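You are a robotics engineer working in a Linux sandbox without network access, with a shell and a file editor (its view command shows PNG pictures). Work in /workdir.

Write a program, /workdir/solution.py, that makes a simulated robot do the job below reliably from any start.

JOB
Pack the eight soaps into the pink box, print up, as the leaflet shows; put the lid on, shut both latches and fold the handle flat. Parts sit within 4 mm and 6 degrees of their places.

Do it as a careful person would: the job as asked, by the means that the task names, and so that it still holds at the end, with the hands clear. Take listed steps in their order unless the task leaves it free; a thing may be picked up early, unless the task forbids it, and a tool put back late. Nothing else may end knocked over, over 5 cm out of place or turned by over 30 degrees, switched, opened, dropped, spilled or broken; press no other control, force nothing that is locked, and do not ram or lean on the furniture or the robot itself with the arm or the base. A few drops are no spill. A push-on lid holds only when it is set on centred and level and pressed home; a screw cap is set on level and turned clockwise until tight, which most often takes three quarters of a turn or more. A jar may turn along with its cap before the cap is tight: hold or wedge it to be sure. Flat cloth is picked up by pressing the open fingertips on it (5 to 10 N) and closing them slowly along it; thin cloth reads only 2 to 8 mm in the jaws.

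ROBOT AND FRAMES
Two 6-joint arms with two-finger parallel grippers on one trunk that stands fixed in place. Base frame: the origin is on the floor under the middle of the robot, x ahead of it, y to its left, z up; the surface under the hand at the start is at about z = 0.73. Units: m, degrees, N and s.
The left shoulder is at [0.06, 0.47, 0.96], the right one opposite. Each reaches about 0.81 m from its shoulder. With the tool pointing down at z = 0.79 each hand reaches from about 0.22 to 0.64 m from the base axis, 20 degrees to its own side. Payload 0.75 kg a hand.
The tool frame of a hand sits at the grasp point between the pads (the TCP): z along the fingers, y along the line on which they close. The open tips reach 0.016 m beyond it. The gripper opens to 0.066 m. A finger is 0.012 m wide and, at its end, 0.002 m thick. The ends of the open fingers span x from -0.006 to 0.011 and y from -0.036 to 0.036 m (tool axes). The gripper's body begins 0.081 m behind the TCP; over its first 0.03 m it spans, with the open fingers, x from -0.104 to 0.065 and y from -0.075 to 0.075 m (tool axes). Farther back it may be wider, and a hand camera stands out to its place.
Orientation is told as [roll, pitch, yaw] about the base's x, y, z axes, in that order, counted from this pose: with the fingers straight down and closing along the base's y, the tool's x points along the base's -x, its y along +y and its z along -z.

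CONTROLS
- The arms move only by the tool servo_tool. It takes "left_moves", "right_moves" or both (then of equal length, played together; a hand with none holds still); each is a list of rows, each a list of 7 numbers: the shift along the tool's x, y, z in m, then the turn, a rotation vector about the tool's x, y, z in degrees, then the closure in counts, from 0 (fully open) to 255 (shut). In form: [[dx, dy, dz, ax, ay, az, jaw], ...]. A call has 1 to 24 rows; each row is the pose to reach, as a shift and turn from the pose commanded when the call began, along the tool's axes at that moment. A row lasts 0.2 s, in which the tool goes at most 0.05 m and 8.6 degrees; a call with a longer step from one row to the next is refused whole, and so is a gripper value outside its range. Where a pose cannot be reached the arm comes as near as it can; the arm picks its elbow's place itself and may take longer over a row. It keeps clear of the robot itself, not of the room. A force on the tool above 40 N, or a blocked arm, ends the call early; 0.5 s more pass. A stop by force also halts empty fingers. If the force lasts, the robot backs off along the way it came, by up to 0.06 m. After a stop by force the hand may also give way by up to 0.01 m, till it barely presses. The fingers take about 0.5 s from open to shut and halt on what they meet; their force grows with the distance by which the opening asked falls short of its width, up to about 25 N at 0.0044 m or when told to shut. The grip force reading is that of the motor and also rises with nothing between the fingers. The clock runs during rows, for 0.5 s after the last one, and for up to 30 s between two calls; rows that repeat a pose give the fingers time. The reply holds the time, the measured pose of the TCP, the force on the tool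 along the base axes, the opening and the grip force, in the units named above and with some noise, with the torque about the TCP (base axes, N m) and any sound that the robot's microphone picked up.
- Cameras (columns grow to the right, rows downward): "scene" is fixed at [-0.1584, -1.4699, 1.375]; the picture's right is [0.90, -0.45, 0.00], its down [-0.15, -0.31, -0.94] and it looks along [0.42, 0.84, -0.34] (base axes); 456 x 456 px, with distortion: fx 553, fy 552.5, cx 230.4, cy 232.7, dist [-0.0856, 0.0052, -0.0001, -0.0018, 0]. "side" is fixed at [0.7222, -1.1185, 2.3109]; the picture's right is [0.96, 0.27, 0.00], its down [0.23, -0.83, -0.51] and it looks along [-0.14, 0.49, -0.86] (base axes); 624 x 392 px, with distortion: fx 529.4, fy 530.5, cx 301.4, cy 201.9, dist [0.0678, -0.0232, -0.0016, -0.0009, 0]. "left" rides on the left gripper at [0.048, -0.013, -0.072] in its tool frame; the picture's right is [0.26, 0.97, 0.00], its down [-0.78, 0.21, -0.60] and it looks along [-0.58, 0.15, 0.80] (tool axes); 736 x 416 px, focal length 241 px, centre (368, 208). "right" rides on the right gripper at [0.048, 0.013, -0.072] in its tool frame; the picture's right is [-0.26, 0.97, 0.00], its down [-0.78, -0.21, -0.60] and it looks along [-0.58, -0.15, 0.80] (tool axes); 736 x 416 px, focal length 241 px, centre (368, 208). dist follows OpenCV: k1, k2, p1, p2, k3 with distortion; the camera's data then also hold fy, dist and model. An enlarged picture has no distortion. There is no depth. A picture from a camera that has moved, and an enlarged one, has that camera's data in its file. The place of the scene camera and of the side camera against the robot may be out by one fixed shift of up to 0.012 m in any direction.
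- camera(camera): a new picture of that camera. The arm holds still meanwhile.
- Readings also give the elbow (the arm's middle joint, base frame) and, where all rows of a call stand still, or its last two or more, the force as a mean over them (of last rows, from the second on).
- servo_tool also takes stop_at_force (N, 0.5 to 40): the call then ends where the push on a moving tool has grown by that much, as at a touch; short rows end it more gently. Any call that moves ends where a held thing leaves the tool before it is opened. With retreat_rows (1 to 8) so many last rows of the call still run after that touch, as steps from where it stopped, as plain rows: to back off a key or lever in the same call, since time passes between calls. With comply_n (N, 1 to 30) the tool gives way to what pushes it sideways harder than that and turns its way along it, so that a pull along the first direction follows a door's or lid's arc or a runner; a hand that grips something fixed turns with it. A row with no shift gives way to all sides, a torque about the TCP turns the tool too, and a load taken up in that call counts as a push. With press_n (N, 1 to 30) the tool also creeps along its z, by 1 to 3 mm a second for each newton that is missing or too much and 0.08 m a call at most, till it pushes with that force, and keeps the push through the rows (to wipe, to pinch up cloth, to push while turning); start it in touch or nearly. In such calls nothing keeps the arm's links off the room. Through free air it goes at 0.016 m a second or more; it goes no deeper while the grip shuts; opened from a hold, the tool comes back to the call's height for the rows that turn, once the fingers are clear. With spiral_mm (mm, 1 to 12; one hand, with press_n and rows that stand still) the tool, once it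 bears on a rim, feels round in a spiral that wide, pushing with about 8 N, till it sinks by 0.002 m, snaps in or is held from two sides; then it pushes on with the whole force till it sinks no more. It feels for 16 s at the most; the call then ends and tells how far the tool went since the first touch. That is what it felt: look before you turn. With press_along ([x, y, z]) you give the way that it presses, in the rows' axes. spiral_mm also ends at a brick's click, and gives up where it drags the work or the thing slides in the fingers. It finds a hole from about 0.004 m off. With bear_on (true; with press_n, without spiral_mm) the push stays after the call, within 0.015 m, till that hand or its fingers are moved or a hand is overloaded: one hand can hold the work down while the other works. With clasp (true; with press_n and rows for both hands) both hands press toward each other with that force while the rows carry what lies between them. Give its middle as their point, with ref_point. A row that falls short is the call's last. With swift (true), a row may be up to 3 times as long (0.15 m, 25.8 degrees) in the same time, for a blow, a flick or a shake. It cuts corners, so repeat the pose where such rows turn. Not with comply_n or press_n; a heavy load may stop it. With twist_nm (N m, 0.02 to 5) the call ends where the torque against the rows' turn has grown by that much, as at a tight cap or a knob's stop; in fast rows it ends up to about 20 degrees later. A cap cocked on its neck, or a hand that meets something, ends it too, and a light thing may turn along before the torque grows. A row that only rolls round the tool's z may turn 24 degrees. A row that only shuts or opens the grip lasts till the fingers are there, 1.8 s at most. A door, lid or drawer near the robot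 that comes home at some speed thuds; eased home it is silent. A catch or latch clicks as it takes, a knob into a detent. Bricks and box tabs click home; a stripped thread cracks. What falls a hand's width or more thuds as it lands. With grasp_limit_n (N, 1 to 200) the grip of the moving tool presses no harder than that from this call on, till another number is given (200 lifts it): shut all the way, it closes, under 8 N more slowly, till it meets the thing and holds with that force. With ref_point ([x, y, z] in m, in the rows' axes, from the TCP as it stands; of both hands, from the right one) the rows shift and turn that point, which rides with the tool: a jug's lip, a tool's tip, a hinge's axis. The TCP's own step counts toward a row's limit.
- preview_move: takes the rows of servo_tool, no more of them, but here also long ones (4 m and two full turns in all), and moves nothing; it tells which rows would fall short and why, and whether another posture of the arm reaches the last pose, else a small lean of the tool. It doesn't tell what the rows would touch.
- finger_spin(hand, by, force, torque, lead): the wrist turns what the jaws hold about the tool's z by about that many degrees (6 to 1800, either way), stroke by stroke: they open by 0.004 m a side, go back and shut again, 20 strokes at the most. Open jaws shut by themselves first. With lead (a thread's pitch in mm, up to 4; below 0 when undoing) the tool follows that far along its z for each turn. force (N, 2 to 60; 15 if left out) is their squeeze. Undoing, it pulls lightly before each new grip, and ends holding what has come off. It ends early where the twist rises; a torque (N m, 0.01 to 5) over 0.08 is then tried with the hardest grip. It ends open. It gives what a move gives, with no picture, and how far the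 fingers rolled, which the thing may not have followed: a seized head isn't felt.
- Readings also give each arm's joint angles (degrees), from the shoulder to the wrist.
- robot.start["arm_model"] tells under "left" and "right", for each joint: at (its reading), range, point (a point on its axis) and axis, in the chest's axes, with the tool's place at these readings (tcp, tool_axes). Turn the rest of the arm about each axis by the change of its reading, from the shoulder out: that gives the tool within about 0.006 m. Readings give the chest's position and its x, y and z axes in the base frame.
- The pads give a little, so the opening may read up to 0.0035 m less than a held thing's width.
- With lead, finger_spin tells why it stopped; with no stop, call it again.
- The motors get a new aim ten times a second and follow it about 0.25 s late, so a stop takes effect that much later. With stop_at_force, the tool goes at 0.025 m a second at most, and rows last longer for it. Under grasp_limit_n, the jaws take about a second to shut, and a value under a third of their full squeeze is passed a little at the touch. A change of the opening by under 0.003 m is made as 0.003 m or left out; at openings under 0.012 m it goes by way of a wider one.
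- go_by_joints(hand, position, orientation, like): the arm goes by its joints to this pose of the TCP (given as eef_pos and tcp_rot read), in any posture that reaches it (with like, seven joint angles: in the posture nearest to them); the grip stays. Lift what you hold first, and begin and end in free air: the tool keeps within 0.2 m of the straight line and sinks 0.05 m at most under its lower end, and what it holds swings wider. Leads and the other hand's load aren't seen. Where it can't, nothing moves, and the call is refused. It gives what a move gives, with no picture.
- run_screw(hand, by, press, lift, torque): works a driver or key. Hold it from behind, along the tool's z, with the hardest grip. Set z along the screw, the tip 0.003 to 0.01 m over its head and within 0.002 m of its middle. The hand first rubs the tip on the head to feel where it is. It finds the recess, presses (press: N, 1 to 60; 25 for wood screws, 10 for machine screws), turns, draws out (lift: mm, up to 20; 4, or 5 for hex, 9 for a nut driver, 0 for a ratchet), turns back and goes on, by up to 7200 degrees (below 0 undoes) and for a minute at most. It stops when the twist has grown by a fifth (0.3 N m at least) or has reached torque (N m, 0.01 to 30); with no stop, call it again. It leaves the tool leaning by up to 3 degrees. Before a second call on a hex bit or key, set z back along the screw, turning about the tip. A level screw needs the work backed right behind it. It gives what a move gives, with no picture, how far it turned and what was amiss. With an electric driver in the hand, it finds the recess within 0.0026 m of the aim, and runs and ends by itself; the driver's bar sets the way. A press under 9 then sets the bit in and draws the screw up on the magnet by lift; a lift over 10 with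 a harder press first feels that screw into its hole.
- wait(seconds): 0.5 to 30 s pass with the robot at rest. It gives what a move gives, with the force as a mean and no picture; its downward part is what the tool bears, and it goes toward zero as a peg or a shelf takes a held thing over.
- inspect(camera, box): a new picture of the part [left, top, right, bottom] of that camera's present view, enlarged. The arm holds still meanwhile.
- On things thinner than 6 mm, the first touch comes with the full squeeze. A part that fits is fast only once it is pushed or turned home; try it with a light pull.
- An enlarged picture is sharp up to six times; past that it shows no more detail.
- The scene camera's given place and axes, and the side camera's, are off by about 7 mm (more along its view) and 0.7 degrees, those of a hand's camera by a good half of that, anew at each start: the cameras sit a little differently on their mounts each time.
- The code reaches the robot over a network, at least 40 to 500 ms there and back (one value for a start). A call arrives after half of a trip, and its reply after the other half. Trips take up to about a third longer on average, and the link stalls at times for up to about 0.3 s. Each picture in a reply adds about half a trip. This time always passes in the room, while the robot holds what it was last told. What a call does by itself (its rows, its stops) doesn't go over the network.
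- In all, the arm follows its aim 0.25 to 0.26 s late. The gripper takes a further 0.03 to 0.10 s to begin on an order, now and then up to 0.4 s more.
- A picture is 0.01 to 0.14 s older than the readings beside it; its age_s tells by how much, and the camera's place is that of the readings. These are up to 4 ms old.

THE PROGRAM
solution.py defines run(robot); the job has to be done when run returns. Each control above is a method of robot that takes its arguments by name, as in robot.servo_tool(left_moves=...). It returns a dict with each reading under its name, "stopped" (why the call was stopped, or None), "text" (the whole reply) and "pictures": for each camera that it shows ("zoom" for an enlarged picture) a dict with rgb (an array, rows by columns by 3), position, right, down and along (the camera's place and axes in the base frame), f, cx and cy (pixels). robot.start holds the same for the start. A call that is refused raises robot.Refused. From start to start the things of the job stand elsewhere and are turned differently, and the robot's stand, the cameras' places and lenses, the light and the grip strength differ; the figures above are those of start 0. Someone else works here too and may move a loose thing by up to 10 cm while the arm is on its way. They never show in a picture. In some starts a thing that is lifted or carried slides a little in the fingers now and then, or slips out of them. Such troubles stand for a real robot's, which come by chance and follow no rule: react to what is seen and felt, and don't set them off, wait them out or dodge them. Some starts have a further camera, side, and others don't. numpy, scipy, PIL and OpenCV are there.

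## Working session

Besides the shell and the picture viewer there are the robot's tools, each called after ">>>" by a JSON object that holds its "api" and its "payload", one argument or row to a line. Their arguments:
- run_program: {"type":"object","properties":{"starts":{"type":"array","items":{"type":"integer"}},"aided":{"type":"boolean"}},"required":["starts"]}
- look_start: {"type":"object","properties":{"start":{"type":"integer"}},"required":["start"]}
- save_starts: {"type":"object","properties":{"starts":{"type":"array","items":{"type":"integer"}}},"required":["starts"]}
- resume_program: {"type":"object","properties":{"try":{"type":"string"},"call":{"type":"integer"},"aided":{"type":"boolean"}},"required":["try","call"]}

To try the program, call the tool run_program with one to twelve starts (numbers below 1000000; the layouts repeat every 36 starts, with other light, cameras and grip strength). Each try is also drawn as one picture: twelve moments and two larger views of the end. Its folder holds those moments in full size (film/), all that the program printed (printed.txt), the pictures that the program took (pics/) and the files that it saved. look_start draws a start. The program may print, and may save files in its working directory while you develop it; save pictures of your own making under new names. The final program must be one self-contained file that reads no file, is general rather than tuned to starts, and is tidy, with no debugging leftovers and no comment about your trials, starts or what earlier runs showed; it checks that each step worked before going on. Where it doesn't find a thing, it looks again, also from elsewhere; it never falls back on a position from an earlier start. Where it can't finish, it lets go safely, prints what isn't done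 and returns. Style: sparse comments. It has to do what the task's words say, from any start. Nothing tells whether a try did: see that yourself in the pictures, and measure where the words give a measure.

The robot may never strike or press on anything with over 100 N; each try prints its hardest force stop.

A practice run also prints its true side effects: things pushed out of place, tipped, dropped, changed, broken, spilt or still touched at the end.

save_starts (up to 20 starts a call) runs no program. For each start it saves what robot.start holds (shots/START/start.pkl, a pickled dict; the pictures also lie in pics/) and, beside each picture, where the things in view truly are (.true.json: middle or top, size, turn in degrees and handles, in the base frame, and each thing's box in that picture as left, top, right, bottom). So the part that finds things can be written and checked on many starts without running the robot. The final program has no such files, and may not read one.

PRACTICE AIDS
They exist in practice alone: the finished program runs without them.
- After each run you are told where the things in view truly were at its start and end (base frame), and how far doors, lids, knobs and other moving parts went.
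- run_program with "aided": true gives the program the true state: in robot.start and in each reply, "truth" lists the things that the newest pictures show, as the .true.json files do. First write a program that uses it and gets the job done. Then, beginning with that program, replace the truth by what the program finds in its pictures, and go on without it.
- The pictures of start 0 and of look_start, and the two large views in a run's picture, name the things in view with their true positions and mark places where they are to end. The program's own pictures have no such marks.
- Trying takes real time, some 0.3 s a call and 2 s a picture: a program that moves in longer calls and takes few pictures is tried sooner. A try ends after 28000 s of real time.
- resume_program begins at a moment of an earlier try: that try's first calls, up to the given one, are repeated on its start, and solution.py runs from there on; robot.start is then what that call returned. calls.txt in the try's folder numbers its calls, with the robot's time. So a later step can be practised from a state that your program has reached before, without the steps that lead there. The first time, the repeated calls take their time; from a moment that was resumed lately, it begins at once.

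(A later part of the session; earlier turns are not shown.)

View /workdir/pics/m.png

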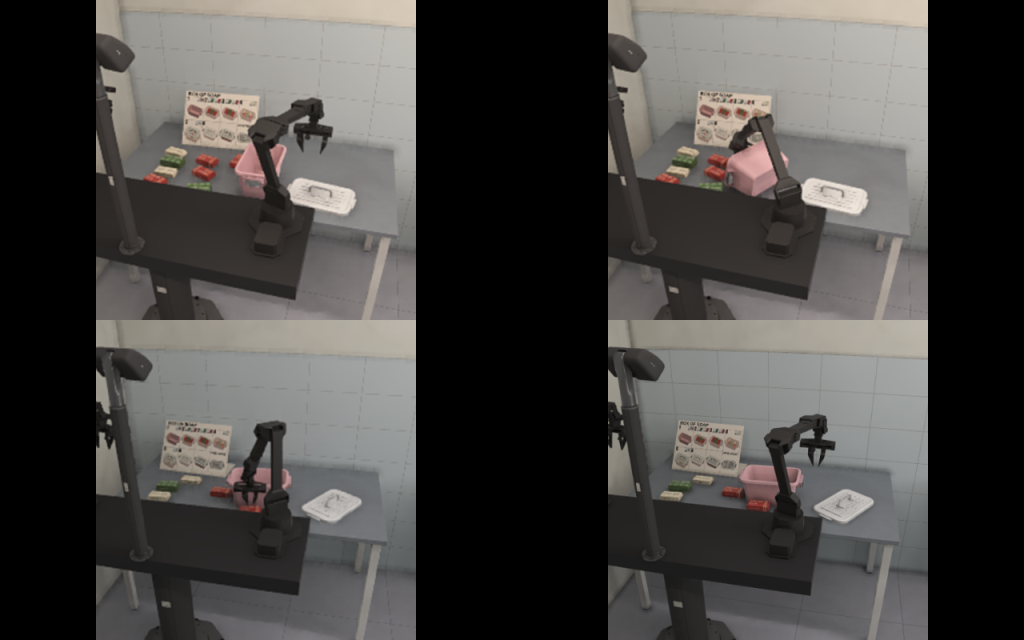

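```bash
cd /workdir && wc -l dev/src/*.py dev/*.py | tail -70 && cat dev/src/a_core.py dev/src/b_vision.py
```

```text
   200 dev/src/a_core.py
   363 dev/src/b_vision.py
    98 dev/src/c_world.py
    64 dev/src/d_room.py
   178 dev/src/e_arm.py
   212 dev/src/f_plan.py
   257 dev/src/g_look.py
   177 dev/src/h_handle.py
   151 dev/src/i_pack.py
   202 dev/src/j_close.py
    39 dev/src/k_run.py
    13 dev/an5.py
    42 dev/base0.py
    14 dev/build.py
    95 dev/dbg.py
    24 dev/e2.py
    29 dev/e3.py
    29 dev/e4.py
    20 dev/e5.py
    19 dev/e6.py
    83 dev/fitbox.py
    97 dev/fitbox2.py
    69 dev/fitfinger.py
    29 dev/fitkin.py
    34 dev/fitleaf.py
    21 dev/fitlid.py
    27 dev/lg.py
     6 dev/lt.py
    88 dev/mkprint.py
    15 dev/mont.py
    10 dev/pv.py
     3 dev/r1.py
    35 dev/r2.py
    15 dev/r3.py
    35 dev/r4.py
    34 dev/r5.py
     4 dev/r6.py
    28 dev/reach.py
    47 dev/replay.py
  1996 dev/sol.py
     8 dev/sub.py
    14 dev/t17.py
     5 dev/t18.py
    15 dev/t19.py
    19 dev/t20.py
    19 dev/t21.py
    19 dev/t22.py
    10 dev/t23.py
    14 dev/t24.py
    15 dev/t25.py
     7 dev/t26.py
    16 dev/t27.py
    16 dev/t28.py
    17 dev/t29.py
    13 dev/t30.py
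    14 dev/t_box.py
    21 dev/t_latch.py
    25 dev/t_latch2.py
    21 dev/t_lid.py
    40 dev/t_plan.py
    28 dev/t_reach.py
    21 dev/t_regrip.py
  5279 total
"""Pack eight soaps into the pink box, put the lid on, shut the latches, fold the handle."""
import base64
import itertools

import cv2
import numpy as np
from scipy.spatial.transform import Rotation

# ---------------------------------------------------------------- poses (4 x 4, or stacks of them)

DEG = np.pi / 180
TABLE = 0.73


def pose(p=(0, 0, 0), R=np.eye(3)):
    p, R = np.asarray(p, float), np.asarray(R)
    T = np.zeros(np.broadcast_shapes(p.shape[:-1], R.shape[:-2]) + (4, 4))
    T[..., :3, :3], T[..., :3, 3], T[..., 3, 3] = R, p, 1
    return T


def shift(x=0.0, y=0.0, z=0.0):
    return pose(np.stack(np.broadcast_arrays(x, y, z), -1))


def up(height):
    return shift(z=height)


def turn(axis, degrees):
    c, s = np.cos(degrees * DEG), np.sin(degrees * DEG)
    i, j = ((1, 2), (2, 0), (0, 1))['xyz'.index(axis)]
    T = np.tile(np.eye(4), np.shape(c) + (1, 1))
    T[..., i, i], T[..., i, j], T[..., j, i], T[..., j, j] = c, -s, s, c
    return T


def flat(x, y, yaw, z=TABLE):
    return shift(x, y, z) @ turn('z', yaw)


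def inv(T):
    R = np.swapaxes(T[..., :3, :3], -1, -2)
    return pose(-(R @ T[..., :3, 3:])[..., 0], R)


def apply(T, points):
    return np.asarray(points) @ np.swapaxes(T[..., :3, :3], -1, -2) + T[..., None, :3, 3]


def from_twist(twist):
    """Shift in m, then rotation vector in radians."""
    return pose(twist[..., :3], Rotation.from_rotvec(twist[..., 3:]).as_matrix())


def to_twist(T):
    return np.concatenate([T[..., :3, 3], Rotation.from_matrix(T[..., :3, :3]).as_rotvec()], -1)


def adjoint(T):
    R = T[:3, :3]
    return np.block([[R, np.cross(T[:3, 3], R.T).T], [np.zeros((3, 3)), R]])


def between(A, B, parts):
    """Poses at these parts of the straight way from A to B."""
    return A @ from_twist(np.outer(parts, to_twist(inv(A) @ B)))


def yaw_of(T):
    return np.arctan2(T[..., 1, 0], T[..., 0, 0]) / DEG


def tilt_of(T):
    return np.arccos(np.clip(T[..., 2, 2], -1, 1)) / DEG


def wrap(degrees, period=360):
    return (degrees + period / 2) % period - period / 2


def norm(v):
    return np.linalg.norm(v, axis=-1)


def unit(v):
    return v / (norm(v)[..., None] + 1e-12)


def spread(metres, degrees):
    return np.array([metres] * 3 + [degrees * DEG] * 3)


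def grid(*axes):
    return np.stack(np.meshgrid(*axes, indexing='ij'), -1).reshape(-1, len(axes))


# ---------------------------------------------------------------- the robot

HANDS = ('right', 'left')
SHOULDER = {'left': np.array([0.06, 0.47, 0.96]), 'right': np.array([0.06, -0.47, 0.96])}
UPPER_ARM, FOREARM, HAND = 0.3059, 0.3, 0.2
# Joints: azimuth, upper arm elevation, elbow bend, forearm roll, wrist bend, wrist roll.
JOINT_LOW = np.array([-110, 8, 6, -170, 10, -171])
JOINT_HIGH = np.array([110, 135, 150, 170, 123, 171])
DOWN = pose(R=np.diag([-1.0, 1.0, -1.0]))
TIP = shift(0.0035, 0, 0.0156)
OPEN = 0.066


def joint_frames(hand, q):
    T, frames = pose(SHOULDER[hand]), []
    angles = np.moveaxis(q * [1, -1, 1, 1, 1, 1], -1, 0)
    for axis, angle, length in zip('zyyxyx', angles, (0, UPPER_ARM, FOREARM, 0, 0, HAND)):
        T = T @ turn(axis, angle)
        frames.append(T)
        T = T @ shift(length)
    return frames + [T @ turn('y', 90)]


def forward(hand, q):
    return joint_frames(hand, q)[-1]


def joints(hand, T):
    """Joint angles for a tool pose; beyond reach the elbow bend turns negative."""
    wrist = T[..., :3, 3] - HAND * T[..., :3, 2] - SHOULDER[hand]
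    cos = (norm(wrist) ** 2 - UPPER_ARM ** 2 - FOREARM ** 2) / (2 * UPPER_ARM * FOREARM)
    bend = np.arccos(np.clip(cos, -1, 1))
    azimuth = np.arctan2(wrist[..., 1], wrist[..., 0]) / DEG
    rise = (np.arctan2(wrist[..., 2], norm(wrist[..., :2]))
            + np.arctan2(FOREARM * np.sin(bend), UPPER_ARM + FOREARM * np.cos(bend))) / DEG
    M = inv(turn('z', azimuth) @ turn('y', bend / DEG - rise)) @ T @ turn('y', -90)
    return np.stack([azimuth, rise, bend / DEG - 100 * np.maximum(cos - 1, 0),
                     np.arctan2(M[..., 1, 0], -M[..., 2, 0]) / DEG,
                     np.arccos(np.clip(M[..., 0, 0], -1, 1)) / DEG,
                     np.arctan2(M[..., 0, 1], M[..., 0, 2]) / DEG], -1)


def joint_margin(q):
    return np.minimum(q - JOINT_LOW, JOINT_HIGH - q).min(-1)


def gravity_torques(hand, q, load):
    frames = joint_frames(hand, q)
    elbow, wrist, tool = (frames[i][..., :3, 3] for i in (2, 4, 6))
    gripper = (wrist + tool) / 2 - 0.01 * frames[6][..., :3, 0]
    torques = []
    for i, axis in ((1, 1), (2, 1), (3, 0), (4, 1)):
        masses = ((elbow, 1.0 * (i < 2)), (wrist, 1.0 * (i < 3)), (gripper, 0.9), (tool, load))
        moment = sum(mass * (place - frames[i][..., :3, 3]) for place, mass in masses)
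        torques.append((np.cross(moment, [0, 0, -9.8]) * frames[i][..., :3, axis]).sum(-1))
    return np.stack(torques, -1) * [-1, 1, 1, 1]


def finger_points(gap, heights=(0, 0.01, 0.02, 0.035, 0.057, 0.067)):
    """Corners of one finger's cross-sections at these heights over its tip, in the tool frame."""
    return np.array([[x, gap / 2 + y, 0.0156 - h] for h in heights
                     for x in (-0.0011 - 0.38 * h, 0.0079 + 0.21 * h + 0.3 * max(h - 0.035, 0))
                     for y in (0.09 * h, min(0.0023 + 0.42 * h, 0.028))])


# ---------------------------------------------------------------- the things

SOAP = {'red': np.array([0.113, 0.058, 0.035]), 'green': np.array([0.121, 0.060, 0.044]),
        'cream': np.array([0.113, 0.056, 0.030])}
NAMES = {'box': 'box', 'lid': 'lid', 'leaflet': 'leaflet', **{kind: kind + ' soap' for kind in SOAP}}
MASS = {'red': 0.202, 'green': 0.28, 'cream': 0.165, 'lid': 0.2}

# The box's frame lies in the middle of its foot, the lid's in the middle of its lower edge,
# a soap's in the middle of its printed face; x runs along each. Outlines are half length,
# half width and corner radius.
BOX_HEIGHT, BOX_FLOOR, SKIRT = 0.15, 0.003, 0.0157
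RIM_OUT, RIM_IN = np.array([0.1462, 0.095, 0.0384]), np.array([0.1354, 0.084, 0.0287])
FOOT_OUT, FOOT_IN = np.array([0.1157, 0.0666, 0.021]), np.array([0.1141, 0.0647, 0.019])
BRACKET = np.array([0.1606, 0.0459, 0.137])
LID_OUT, LID_SEAT = np.array([0.1513, 0.1, 0.0425]), 0.139


def outline_distance(points, outline):
    q = np.abs(points[..., :2]) - outline[..., :2] + outline[..., 2:]
    return norm(np.maximum(q, 0)) + np.minimum(q.max(-1), 0) - outline[..., 2]


def outline_points(outline, z, along=18, across=8, corner=5):
    """Points and outward normals round a rounded rectangle."""
    a, b, r = outline
    angles = (np.arange(4 * corner) + 0.5) / corner * np.pi / 2
    rows = [[np.sign(c) * (a - r) + r * c, np.sign(s) * (b - r) + r * s, z, c, s, 0]
            for c, s in zip(np.cos(angles), np.sin(angles))]
    for s in (1, -1):
        rows += [[t * (a - r), s * b, z, 0, s, 0] for t in np.linspace(-1, 1, along)]
        rows += [[s * a, t * (b - r), z, s, 0, 0] for t in np.linspace(-1, 1, across)]
    return np.hsplit(np.array(rows), 2)


def block_corners(low, high):
    return grid(*zip(low, high))


# ---------------------------------------------------------------- pictures

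PRINT_CELL = 0.001
PRINTS = {kind: cv2.imdecode(np.frombuffer(base64.b64decode(text), np.uint8), 0).astype(np.float32)
          for kind, text in PRINT_PICTURES.items()}
# Glare on the film begins at these multiples of the wrapper's own brightness.
GLARE = {'red': 2.25, 'green': 2.25, 'cream': 1.3}


def blur(image, sigma):
    return cv2.GaussianBlur(image, (0, 0), sigma)


def sample(image, pixels):
    maps = (pixels - 0.5).astype(np.float32).reshape(-1, pixels.shape[-2], 2)
    return cv2.remap(image, maps, None, cv2.INTER_LINEAR).reshape(pixels.shape[:-1] + image.shape[2:])


class View:
    """A hand camera's picture. Poses given to the fitting functions are in this camera's frame."""

    def __init__(self, picture, balance=1.0):
        self.rgb = blur(picture['rgb'].astype(np.float32), 0.6) * np.float32(balance)
        self.grey = self.rgb.mean(2)
        self.f, self.centre = picture['f'], np.array([picture['cx'], picture['cy']])
        self.free = np.zeros(self.grey.shape, np.float32)
        self.free[4:-4, 4:-4] = 1

    def project(self, points):
        return points[..., :2] / np.maximum(points[..., 2:], 0.004) * self.f + self.centre

    def hide(self, points, margin=4):
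        points = points[points[:, 2] > 0.01]
        if len(points) < 3:
            return
        hull = cv2.convexHull(np.round(self.project(points)).astype(np.int32))
        cv2.fillConvexPoly(self.free, hull, 0)
        cv2.polylines(self.free, [hull], True, 0, 2 * margin)

    def hide_fingers(self, mount, gap):
        for side in (1, -1):
            self.hide(apply(inv(mount), finger_points(gap, (0, 0.057, 0.072, 0.086)) * [1, side, 1]))

    def rectify(self, image, T, shape, cell):
        """The x-y plane of T as a picture with x to the right and y down, and where it is seen."""
        rows, columns = ((np.arange(n) - (n - 1) / 2) * cell for n in shape)
        points = rows[:, None, None] * T[:3, 1] + columns[:, None] * T[:3, 0] + T[:3, 3]
        pixels = self.project(points)
        coarse = 0.4 * cell * self.f / max(T[2, 3], 0.05)
        seen = (sample(self.free, pixels) > 0.99) & (points[..., 2] > 0.02)
        return sample(blur(image, coarse) if coarse > 0.6 else image, pixels), seen.astype(np.float32)


class Sighting:
    """A thing's pose in the camera frame, with the information on a twist applied before it."""

    def __init__(self, T, information, match, seen):
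        self.T, self.information, self.match, self.seen = T, information, match, seen


# ---------------------------------------------------------------- colours

def ramp(value, low, high):
    return np.clip((value - low) / (high - low), 0, 1)


def redness(rgb):
    return (rgb[..., 0] - rgb[..., 1]) / (rgb[..., 0] + rgb[..., 1] + 10)


def yellowness(rgb):
    return (rgb[..., 1] - rgb[..., 2]) / (rgb[..., 1] + rgb[..., 2] + 10)


def blueness(rgb):
    return (rgb[..., 2] - rgb[..., 0]) / (rgb[..., 2] + rgb[..., 0] + 10)


def pinkness(rgb):
    return np.exp(-((redness(rgb) - 0.15) / 0.095) ** 4)


def colour_map(view, kind):
    red, yellow = redness(view.rgb), yellowness(view.rgb)
    if kind == 'red':
        return ramp(red, 0.2, 0.33)
    if kind == 'green':
        return ramp(-red, 0.03, 0.08) * ramp(yellow, 0.04, 0.12)
    if kind == 'box':
        return pinkness(view.rgb) * ramp(-yellow, -0.08, -0.04)
    level = np.percentile(view.grey[view.free > 0], 35)
    bright = ramp(view.grey / level, 1.1, 1.4) * ramp(-np.abs(red), -0.09, -0.06)
    return bright * ramp(yellow, 0.01, 0.045) if kind == 'cream' else bright


def find_blobs(view, camera, kind, half, z, count, margin=0.012, cell=0.005):
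    """Likely places (x, y, yaw) of a rectangle of this colour at height z, best first."""
    middle = np.array([0.55, -0.22])
    shape = (int(1.6 / cell) | 1, int(0.9 / cell) | 1)
    colour, seen = view.rectify(colour_map(view, kind), inv(camera) @ shift(*middle, z), shape, cell)
    colour = (colour - 0.4) * seen
    n = int((norm(half) + margin) / cell) + 1
    cells = grid(*[np.arange(-n, n + 1) * cell] * 2)[:, ::-1]
    yaws, scores = np.arange(0, 180, 7.5), []
    for yaw in yaws:
        outside = (np.abs(cells @ turn('z', yaw)[:2, :2]) - half).max(1).reshape(2 * n + 1, -1)
        kernel = np.where(outside < 0, 1, -0.5 * (outside < margin)) / (outside < 0).sum()
        scores.append(cv2.filter2D(colour, -1, kernel.astype(np.float32), borderType=cv2.BORDER_CONSTANT))
    best, turns, found = np.max(scores, 0), np.argmax(scores, 0), []
    while len(found) < count and best.max() > 0.15:
        row, column = np.unravel_index(best.argmax(), shape)
        place = middle + (np.array([column, row]) - (np.array(shape[::-1]) - 1) / 2) * cell
        found.append((*place, yaws[turns[row, column]]))
        cv2.circle(best, (int(column), int(row)), int(1.8 * half[1] / cell), 0, -1)
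    return found


# ---------------------------------------------------------------- soaps, by their print

def print_detail(patch, seen, sigma):
    def mean(image, s):
        return blur(image * seen, s) / (blur(seen, s) + 1e-3)

    detail = mean(patch, sigma) - mean(patch, 3.5 * sigma)
    energy = mean(detail ** 2, 9)
    return detail / np.sqrt(energy + 0.3 * energy[seen > 0].mean() + 1e-3)


def search_print(view, kind, T, reach, turns):
    """The poses near T at which the print fits best, one for each turn, best first."""
    cell = 2 * PRINT_CELL
    model = cv2.resize(PRINTS[kind], None, fx=0.5, fy=0.5, interpolation=cv2.INTER_AREA)
    model = print_detail(model, np.ones_like(model), 0.9)
    n, found = int(reach / cell), []
    for angle in turns:
        turned = T @ turn('z', angle)
        patch, seen = view.rectify(view.grey, turned, np.add(model.shape, 2 * n), cell)
        if seen.sum() > 0.25 * model.size:
            scores = cv2.matchTemplate(print_detail(patch, seen, 0.9) * seen, model, cv2.TM_CCORR)
            _, score, _, (column, row) = cv2.minMaxLoc(scores)
            found.append((score, turned @ shift((column - n) * cell, (row - n) * cell)))
    return [T for _, T in sorted(found, key=lambda item: -item[0])]


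def fit_print(view, kind, T):
    model = PRINTS[kind]
    rows, columns = ((np.arange(n) - (n - 1) / 2) * PRINT_CELL for n in model.shape)
    points = grid(rows, columns, [0.0])[:, [1, 0, 2]]
    finest = max(0.8, 0.7 * norm(T[:3, 3]) / view.f / PRINT_CELL)
    for sigma in (2.5, 2.5, 2, 2, 1.5, 1.5, 1, 1, 0, 0, 0):
        sigma = max(sigma, finest)
        patch, seen = view.rectify(view.grey, T, model.shape, PRINT_CELL)
        if seen.any():
            glare = blur(patch, 1) > GLARE[kind] * np.percentile(patch[seen > 0], 25)
            seen *= blur(glare * seen, 2) < 0.12
        weight = cv2.erode(seen, np.ones((3, 3)), borderValue=0).ravel()
        if weight.mean() < 0.2:
            return None
        wanted, got = print_detail(model, seen, sigma), print_detail(patch, seen, sigma)
        down, right = np.gradient((wanted + got) / 2, PRINT_CELL)
        ray = points - inv(T)[:3, 3]
        slope = np.c_[right.ravel(), down.ravel()]
        slope = np.c_[slope, -(slope * ray[:, :2]).sum(1) / ray[:, 2]]
        J = np.c_[slope, np.cross(points, slope)]
        error = (wanted - got).ravel()
        robust = weight / (1 + blur((wanted - got) ** 2, 2).ravel() / 0.25)
        information = J.T * robust @ J / (10 * sigma ** 2 * (error ** 2 @ robust / robust.sum() + 0.02))
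        normal = J.T * robust @ J + np.diag(spread(0.002, 1.5 if sigma > 1.8 else 4) ** -2)
        T = T @ from_twist(np.linalg.solve(normal, J.T @ (robust * error)))
    wanted, got = wanted.ravel() * weight, got.ravel() * weight
    back = adjoint(inv(T))
    return Sighting(T, back.T @ information @ back, wanted @ got / (norm(wanted) * norm(got)), weight.mean())


def see_soap(view, kind, T, reach=0.012, turns=(-8, -4, 0, 4, 8), tries=2):
    for guess in search_print(view, kind, T, reach, turns)[:tries]:
        sighting = fit_print(view, kind, guess)
        if sighting and 0.4 < sighting.match < 0.85:
            sighting = fit_print(view, kind, sighting.T)
        as_expected = sighting and (np.abs(to_twist(inv(T) @ sighting.T)) < spread(0.003, 4)).all()
        if sighting and sighting.match > (0.45 if as_expected else 0.6):
            return sighting
    return None


# ---------------------------------------------------------------- fingers, box and lid, by their edges

def edge_pixels(view, T, points, along, outward):
    pixels = view.project(apply(T, points))
    normals = unit(view.project(apply(T, points + 1e-4 * along)) - pixels)[:, ::-1] * [1, -1]
    side = ((view.project(apply(T, points + 1e-4 * outward)) - pixels) * normals).sum(1)
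    return pixels, normals * np.sign(side)[:, None]


def find_edges(view, pixels, normals, radius, rate):
    """How far along its normal the edge lies from each pixel, and how clear it is."""
    steps = np.arange(-radius - 2, radius + 2.01, 0.5)
    line = pixels[:, None] + steps[:, None] * normals[:, None]
    tangents = (normals[:, ::-1] * [1, -1])[:, None]
    profile = np.mean([sample(view.rgb, line + k * tangents) for k in (-3, -1.5, 0, 1.5, 3)], 0)
    slope, steps, each = norm(profile[:, 5:-3] - profile[:, 3:-5]), steps[4:-4], np.arange(len(pixels))
    score = rate(profile[:, :-8], profile[:, 8:]) * np.sqrt(slope / (slope.max(1, keepdims=True) + 1e-6))
    k = np.clip((score * np.exp(-0.5 * (steps / radius) ** 2)).argmax(1), 3, len(steps) - 4)
    clear = score[each, k]
    k = k - 2 + np.argmax([slope[each, k + i] for i in range(-2, 3)], 0)
    a, b, c = (slope[each, k + i] for i in (-1, 0, 1))
    offsets = steps[k] + 0.5 * np.clip(0.5 * (a - c) / np.minimum(a - 2 * b + c, -1e-6), -1, 1)
    return offsets, clear * (sample(view.free, pixels + offsets[:, None] * normals) > 0.99)


def fit_edges(view, T, edges, radii, prior=spread(0.02, 5)):
    """edges(eye) gives the visible points, their directions along and outward, and a rating of colours."""
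    moved = np.zeros(6)
    for radius in radii:
        points, along, outward, rate = edges(inv(T)[:3, 3])
        pixels, normals = edge_pixels(view, T, points, along, outward)
        offsets, clear = find_edges(view, pixels, normals, radius, rate)
        shown = (sample(view.free, pixels) > 0.99) & (apply(T, points)[:, 2] > 0.02)
        used = shown & (clear > 0.25)
        if used.sum() < 12:
            return None
        targets, normals = (pixels + offsets[:, None] * normals)[used], normals[used]
        for _ in range(5):
            P = apply(T, points[used])
            error = ((targets - view.project(P)) * normals).sum(1)
            slope = np.c_[normals, -(normals * P[:, :2]).sum(1) / P[:, 2]] * view.f / P[:, 2:]
            J = np.c_[slope, np.cross(P, slope)]
            weight = 1 / (1 + (error / max(0.5, radius / 4 - 0.3)) ** 2)
            information = J.T * weight @ J
            step = np.linalg.solve(information + np.diag(prior ** -2.0), J.T @ (weight * error) - moved / prior ** 2)
            T, moved = from_twist(step) @ T, moved + step
    return Sighting(T, information, (np.abs(error) < 1).sum() / shown.sum(), shown.mean())


def pink_edge(inner, outer):
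    return pinkness(inner) * ramp(np.abs(redness(inner) - redness(outer)), 0, 0.1)


def brighter(a, b):
    return np.log((a.sum(-1) + 10) / (b.sum(-1) + 10))


def finger_edges(gap):
    lines = (((0.00856, 0.0023, 0.01555), (0.01587, 0.01735, -0.02), np.linspace(0.08, 0.7, 10)),
             ((0.0079, -0.0001, 0.01555), (-0.00114, -0.0001, 0.01555), np.linspace(0.3, 0.75, 5)),
             ((-0.00114, -0.0001, 0.01555), (-0.02105, 0.0054, -0.04), np.linspace(0.08, 0.9, 12)))
    points = np.vstack([a + np.outer(parts, np.subtract(b, a)) for a, b, parts in lines])
    along = np.vstack([np.tile(np.subtract(b, a), (len(parts), 1)) for a, b, parts in lines])
    one = (points + [0, gap / 2, 0], along, points - [0, 0.008, -0.015])
    both = [np.vstack([v, v * [1, -1, 1]]) for v in one]
    return lambda eye: (*both, lambda inner, outer: ramp(brighter(outer, inner), 0, 0.5))


def see_fingers(view, mount, gap):
    edges = finger_edges(gap)
    points, along, outward, _ = edges(None)
    T = inv(mount)
    normals = edge_pixels(view, T, points, along, outward)[1]
    shifts = grid(*[np.arange(-0.013, 0.0131, 0.001)] * 3)
    pixels = view.project(apply(T, points) + shifts[:, None])
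    light = np.log(blur(view.grey, 1.5) + 5)
    score = np.clip(sample(light, pixels + 3 * normals) - sample(light, pixels - 3 * normals), -0.2, 0.35)
    return fit_edges(view, pose(shifts[score.sum(1).argmax()]) @ T, edges, (6, 4, 3, 3), spread(0.006, 0.3))


def box_edges(eye):
    def ray_at(points, z):
        return points + (eye - points) * (z - points[:, 2:]) / (eye[2] - points[:, 2:] + 1e-9)

    def facing(points, outward):
        return (unit(eye - points) * outward).sum(1)

    top, opening = outline_points(RIM_OUT, BOX_HEIGHT), outline_points(RIM_IN, BOX_HEIGHT)
    skirt, foot = outline_points(RIM_OUT, BOX_HEIGHT - SKIRT), outline_points(FOOT_OUT, 0.001)
    ends = grid([1, -1], np.linspace(-0.8, 0.8, 6), [1]) * BRACKET
    bracket = ends, np.sign(ends) * [1, 0, 0]
    parts = ((opening, np.full(len(opening[0]), True)),
             (top, facing(*top) < 0),
             (skirt, (facing(*skirt) > 0.02) & (facing(*skirt) < 0.2) & (np.abs(skirt[0][:, 1]) > 0.065)),
             (foot, (facing(*foot) > 0.2) & (np.abs(foot[0][:, 1]) > 0.065)
              & (outline_distance(ray_at(foot[0], BOX_HEIGHT - SKIRT), RIM_OUT) > 0.004)),
             (bracket, (facing(*bracket) < 0) & (outline_distance(ray_at(ends, BOX_HEIGHT), RIM_OUT) > 0.003)))
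    points, outward = (np.vstack([part[i][visible] for part, visible in parts]) for i in (0, 1))
    is_opening = (np.arange(len(points)) < len(opening[0]))[:, None]

    def rate(inner, outer):
        return np.where(is_opening, pinkness(outer) * ramp(brighter(outer, inner), 0, 0.2), pink_edge(inner, outer))

    return points, np.cross([0, 0, 1], outward), outward, rate


LID_PROFILE = np.array([[0, 0], [0, 0.0107], [0.0009, 0.0127], [0.002, 0.0135]])


def lid_edges(eye):
    points, outward = outline_points(LID_OUT, 0, 36, corner=8)
    rays = unit(eye - points)
    near = (rays * outward).sum(1)
    keep = (np.abs(points[:, 1]) > 0.052) & ((near > 0.2) | (rays[:, 2] > 0.25))
    points, outward, near = points[keep], outward[keep], near[keep]
    rings = points - LID_PROFILE[:, None, :1] * outward + LID_PROFILE[:, None, 1:] * [0, 0, 1]
    outermost = (((rings - eye) * outward).sum(-1) / np.maximum(eye[2] - rings[..., 2], 0.01)).argmax(0) * (near < 0)

    def rate(inner, outer):
        contrast = np.maximum(ramp(brighter(inner, outer), 0, 0.25), ramp(redness(outer) - redness(inner), 0.03, 0.1))
        return contrast * ramp(-redness(inner), -0.09, -0.05)

    return (rings[outermost, np.arange(len(points))], np.cross([0, 0, 1], outward),
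            outward - np.outer(near, [0, 0, 1]), rate)


def wall_edges(eye):
    """The foot of the box and the upright outlines of its corners, where the lid and the latches don't hide them."""
    foot, outward = outline_points(FOOT_OUT, 0, 0, 0, 30)
    rising = outline_points(RIM_IN + FOOT_OUT - FOOT_IN, BOX_HEIGHT, 0, 0, 30)[0] - foot
    shown = ((eye - foot) * np.cross(np.cross([0, 0, 1], outward), rising)).sum(1) > 0
    turning, parts = np.flatnonzero(shown != np.roll(shown, 1)), np.linspace(0.1, 0.8, 10)
    corners = np.repeat(turning, len(parts))
    upright = foot[corners] + np.tile(parts, len(turning))[:, None] * rising[corners], rising[corners], outward[corners]
    foot, outward = outline_points(FOOT_OUT, 0.001, 8, 4, 2)
    near = (unit(eye - foot) * outward).sum(1) > 0.2
    level = foot[near], np.cross([0, 0, 1], outward[near]), outward[near] - [0, 0, 1]
    points, along, outward = (np.vstack(pair) for pair in zip(upright, level))
    x, y, z = np.abs(ray := np.linspace(points, eye, 80)).transpose(2, 0, 1)
    hidden = (((outline_distance(ray, LID_OUT) < 0.004) & (np.abs(z - 0.146) < 0.016))
              | ((np.abs(x - 0.165) < 0.024) & (y < 0.035) & (np.abs(z - 0.126) < 0.031))
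              | ((x < 0.165) & (y < 0.049) & (np.abs(z - 0.128) < 0.012))).any(0)
    return points[~hidden], along[~hidden], outward[~hidden], pink_edge


def bracket_edges(eye):
    """The dark gaps over and under the bar that carries a latch, which show from about its own height."""
    points = grid([np.sign(eye[0]) * 0.1595], np.linspace(-0.03, 0.03, 8) if eye[2] < 0.16 else [], [0.1292, 0.138])
    return (points, np.zeros_like(points) + [0, 1, 0], (points - [0, 0, 0.134]) * [0, 0, 1],
            lambda inner, outer: pinkness(inner) * ramp(brighter(inner, outer), 0, 0.3))


def closed_edges(eye):
    """The box with its lid on."""
    seat = np.array([0, 0, LID_SEAT])
    points, *rest = lid_edges(eye - seat)
    *edges, rates = zip((points + seat, *rest), wall_edges(eye), bracket_edges(eye))
    part = np.repeat([0, 1, 2], [len(points) for points in edges[0]])[:, None]
    return (*map(np.vstack, edges), lambda inner, outer: np.choose(part, [rate(inner, outer) for rate in rates]))


def search_outline(view, T, edges, reach=54):
    """T shifted across the picture to where the edges fit best."""
    points, along, outward, rate = edges(inv(T)[:3, 3])
    if not len(points):
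        return T
    pixels, normals = edge_pixels(view, T, points, along, outward)
    shifts = grid(*[np.arange(-reach, reach + 1, 2)] * 2)
    pixels, across = pixels[:, None] + shifts, 3 * normals[:, None]
    score = rate(sample(view.rgb, pixels - across), sample(view.rgb, pixels + across)) * sample(view.free, pixels)
    return shift(*shifts[score.sum(0).argmax()] * np.median(apply(T, points)[:, 2]) / view.f) @ T


def see_outline(view, T, edges, radii=(12, 8, 6, 4, 3, 3), match=0.5):
    sighting = fit_edges(view, T, edges, radii)
    return sighting if sighting and sighting.match > match else None
```

```bash
cd /workdir && cat dev/src/c_world.py dev/src/d_room.py
```

```text
# ---------------------------------------------------------------- where things and hands truly are

# An arm's errors: joint offsets, sag under gravity, the tool's and the shoulder's seat, and a
# part that wanders with the posture.
ERROR_SPREAD = np.r_[1.5, 2, 2, 3, 3, 3.5, 0.15, 0.3, 1.5, 1.5,
                     spread(0.003, 1), spread(0.004, 0.4), spread(0.0007, 0.15)]
ERRORS = len(ERROR_SPREAD)


def true_tool(hand, q, error, load):
    bent = q + error[..., :6]
    bent[..., 1:5] += error[..., 6:10] * (gravity_torques(hand, q, load) + [10, -4, 0, 0])
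    seat = pose(SHOULDER[hand]) @ from_twist(error[..., 16:22]) @ pose(-SHOULDER[hand])
    return seat @ forward(hand, bent) @ from_twist(error[..., 10:16] + error[..., 22:])


class Thing:
    def __init__(self, kind, slots):
        self.kind, self.name, self.slots = kind, NAMES[kind], slots
        self.z = self.table_z = TABLE + (SOAP[kind][2] if kind in SOAP else 0)
        self.lean, self.slot = np.eye(4), None
        self.found = self.known = self.packed = False


class Estimate:
    """A Kalman filter over both arms' errors and the place (x, y, yaw) of each thing."""

    def __init__(self):
        self.x, self.P = np.zeros(2 * ERRORS), np.diag(np.tile(ERROR_SPREAD, 2) ** 2)
        self.slots = {hand: np.arange(ERRORS) + i * ERRORS for i, hand in enumerate(HANDS)}
        self.last_joints = {hand: np.zeros(6) for hand in HANDS}

    def new_thing(self, kind):
        self.x, self.P = np.pad(self.x, (0, 3)), np.pad(self.P, (0, 3))
        return Thing(kind, np.arange(len(self.x) - 3, len(self.x)))

    def put(self, thing, T, z=None, doubt=(0.1, 0.1, 30)):
        self.x[thing.slots] = T[0, 3], T[1, 3], yaw_of(T)
        self.P[thing.slots] = self.P[:, thing.slots] = 0
        self.loosen(thing, doubt)
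        if z is not None:
            thing.z, thing.lean = z, np.eye(4)

    def loosen(self, thing, doubt):
        self.P[thing.slots, thing.slots] += np.square(doubt)

    def pose(self, thing):
        return flat(*self.x[thing.slots], thing.z) @ thing.lean

    def tool(self, hand, q, load):
        return true_tool(hand, q, self.x[self.slots[hand]], load)

    def joints(self, hand, T, load):
        """The joint readings at which the tool truly is at T."""
        aim = T
        for _ in range(4):
            q = joints(hand, aim)
            q[..., 2] = np.maximum(q[..., 2], 1)
            aim = forward(hand, q) @ inv(self.tool(hand, q, load)) @ T
        return joints(hand, aim)

    def follow(self, hand, q):
        kept = np.exp(-norm((q - self.last_joints[hand]) / [40, 40, 40, 80, 80, 120]))
        slots = self.slots[hand][-6:]
        self.x[slots] *= kept
        self.P[slots] *= kept
        self.P[:, slots] *= kept
        self.P[slots, slots] += (1 - kept ** 2) * ERROR_SPREAD[-6:] ** 2
        self.last_joints[hand] = q

    def doubt_arm(self, hand, doubt):
        slots = self.slots[hand][-6:]
        self.P[slots, slots] += doubt ** 2

    def update(self, thing, view, sighting, limit=35):
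        """Takes in a sighting; False if it doesn't fit the thing lying as it was."""
        slots = np.r_[self.slots[view.hand], thing.slots]
        carry = adjoint(sighting.T)
        noise = (np.linalg.inv(sighting.information + np.diag(spread(0.1, 30) ** -2))
                 + carry * spread(0.0004, 0.4 if thing.kind in SOAP else 0.1) ** 2 @ carry.T)
        x, step = self.x, 1e-5
        for _ in range(4):
            trial = x[slots] + step * np.eye(len(slots) + 1)[:, 1:]
            camera = true_tool(view.hand, view.q, trial[:, :ERRORS], view.load) @ view.mount
            miss = to_twist(sighting.T @ inv(flat(*trial[:, ERRORS:].T, thing.z) @ thing.lean) @ camera)
            H = (miss[0] - miss[1:]).T / step
            news = miss[0] + H @ (x - self.x)[slots]
            shared = self.P[:, slots] @ H.T
            trust = np.linalg.inv(H @ shared[slots] + noise)
            x = self.x + shared @ trust @ news
        self.surprise = news @ trust @ news
        if self.surprise > limit:
            return False
        self.x, self.P = x, self.P - shared @ trust @ shared.T
        self.P = (self.P + self.P.T) / 2
        return True


# ---------------------------------------------------------------- clearances

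# Each thing as upright prisms: half length, half width, corner radius, bottom, top.
PRISMS = {kind: [(length / 2 + 0.004, width / 2, 0.002, -height, 0)] for kind, (length, width, height) in SOAP.items()}
PRISMS['lid'] = [(*LID_OUT, 0, 0.021), (0.161, 0.038, 0, 0, 0.018), (0.058, 0.005, 0, 0, 0.057)]
PRISMS['box'] = [(0.123, 0.073, 0.026, 0, 0.048), (0.134, 0.083, 0.032, 0.055, 0.13), (*RIM_OUT, 0.132, BOX_HEIGHT),
                 (0.165, 0.046, 0, 0.095, 0.14)]
PRISMS['leaflet'] = [(0.08, 0.215, 0, 0, 0.3)]
LEANING = turn('y', 27) @ shift(0.08)


def prism_points(a, b, r, bottom, top):
    ring = outline_points((a, b, r), 0, int(2 * a / 0.03) + 2, int(2 * b / 0.03) + 2, 2 if r > 0.01 else 1)[0]
    inner = grid(*(np.linspace(-c, c, int(2 * c / 0.05) + 2)[1:-1] for c in (a, b)), [bottom])
    return np.vstack([ring + [0, 0, bottom], ring + [0, 0, top], inner])


BODY = {kind: np.vstack([prism_points(*prism) for prism in prisms]) for kind, prisms in PRISMS.items()}


def gripper_points(gap):
    # Lower edges of the finger rail and of the two cameras: x, y and height over the tips.
    edges = (((-0.018, 0.02, 0.09), (-0.018, 0.075, 0.09), 5), ((0.018, 0.02, 0.09), (0.018, 0.075, 0.09), 5),
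             ((0.018, 0.075, 0.115), (-0.018, 0.075, 0.115), 2), ((0.05, 0.016, 0.089), (0.065, 0.016, 0.101), 2),
             ((0.065, 0.016, 0.115), (0.065, 0.016, 0.13), 2), ((-0.102, 0.022, 0.111), (-0.06, 0.022, 0.131), 5),
             ((-0.111, 0.022, 0.132), (-0.09, 0.022, 0.155), 2), ((0.032, 0.025, 0.14), (0.032, 0.025, 0.26), 4),
             ((-0.032, 0.025, 0.16), (-0.032, 0.025, 0.26), 3))
    body = np.vstack([np.linspace(*edge) for edge in edges]) * [1, 1, -1] + [0, 0, TIP[2, 3]]
    half = np.vstack([finger_points(gap), body])
    return np.vstack([half, half * [1, -1, 1]])


def gaps(layout, points):
    """The least distance of each cloud of points to each thing of a layout {thing: pose}."""
    result = []
    for thing, T in layout.items():
        local = apply(inv(T), points)
        least = 1.0
        for *outline, bottom, top in PRISMS[thing.kind]:
            out = outline_distance(local, np.array(outline))
            over = np.maximum(bottom - local[..., 2], local[..., 2] - top)
            distance = np.hypot(np.maximum(out, 0), np.maximum(over, 0)) + np.minimum(np.maximum(out, over), 0)
            least = np.minimum(least, distance.min(-1))
        result.append(least)
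    return np.stack(result, -1)


def wall_gap(points):
    """The least distance to the walls of each cloud of points that reaches into the box, in the box's frame."""
    height = np.minimum(points[..., 2:] / BOX_HEIGHT, 1)
    inside = -outline_distance(points, FOOT_IN + height * (RIM_IN - FOOT_IN))
    over = points[..., 2] - BOX_HEIGHT
    return np.where((inside > 0) & (over > 0), np.hypot(inside, over), np.maximum(inside, over)).min(-1)


def without(layout, *things):
    return {thing: T for thing, T in layout.items() if thing not in things}


def grip_pose(tilt, offset=0.0, depth=0.014):
    """The tool in a thing's frame: tips this far along x and under the top, pointing toward x by tilt."""
    return shift(offset, 0, -depth) @ turn('y', -tilt) @ DOWN @ inv(TIP)
```

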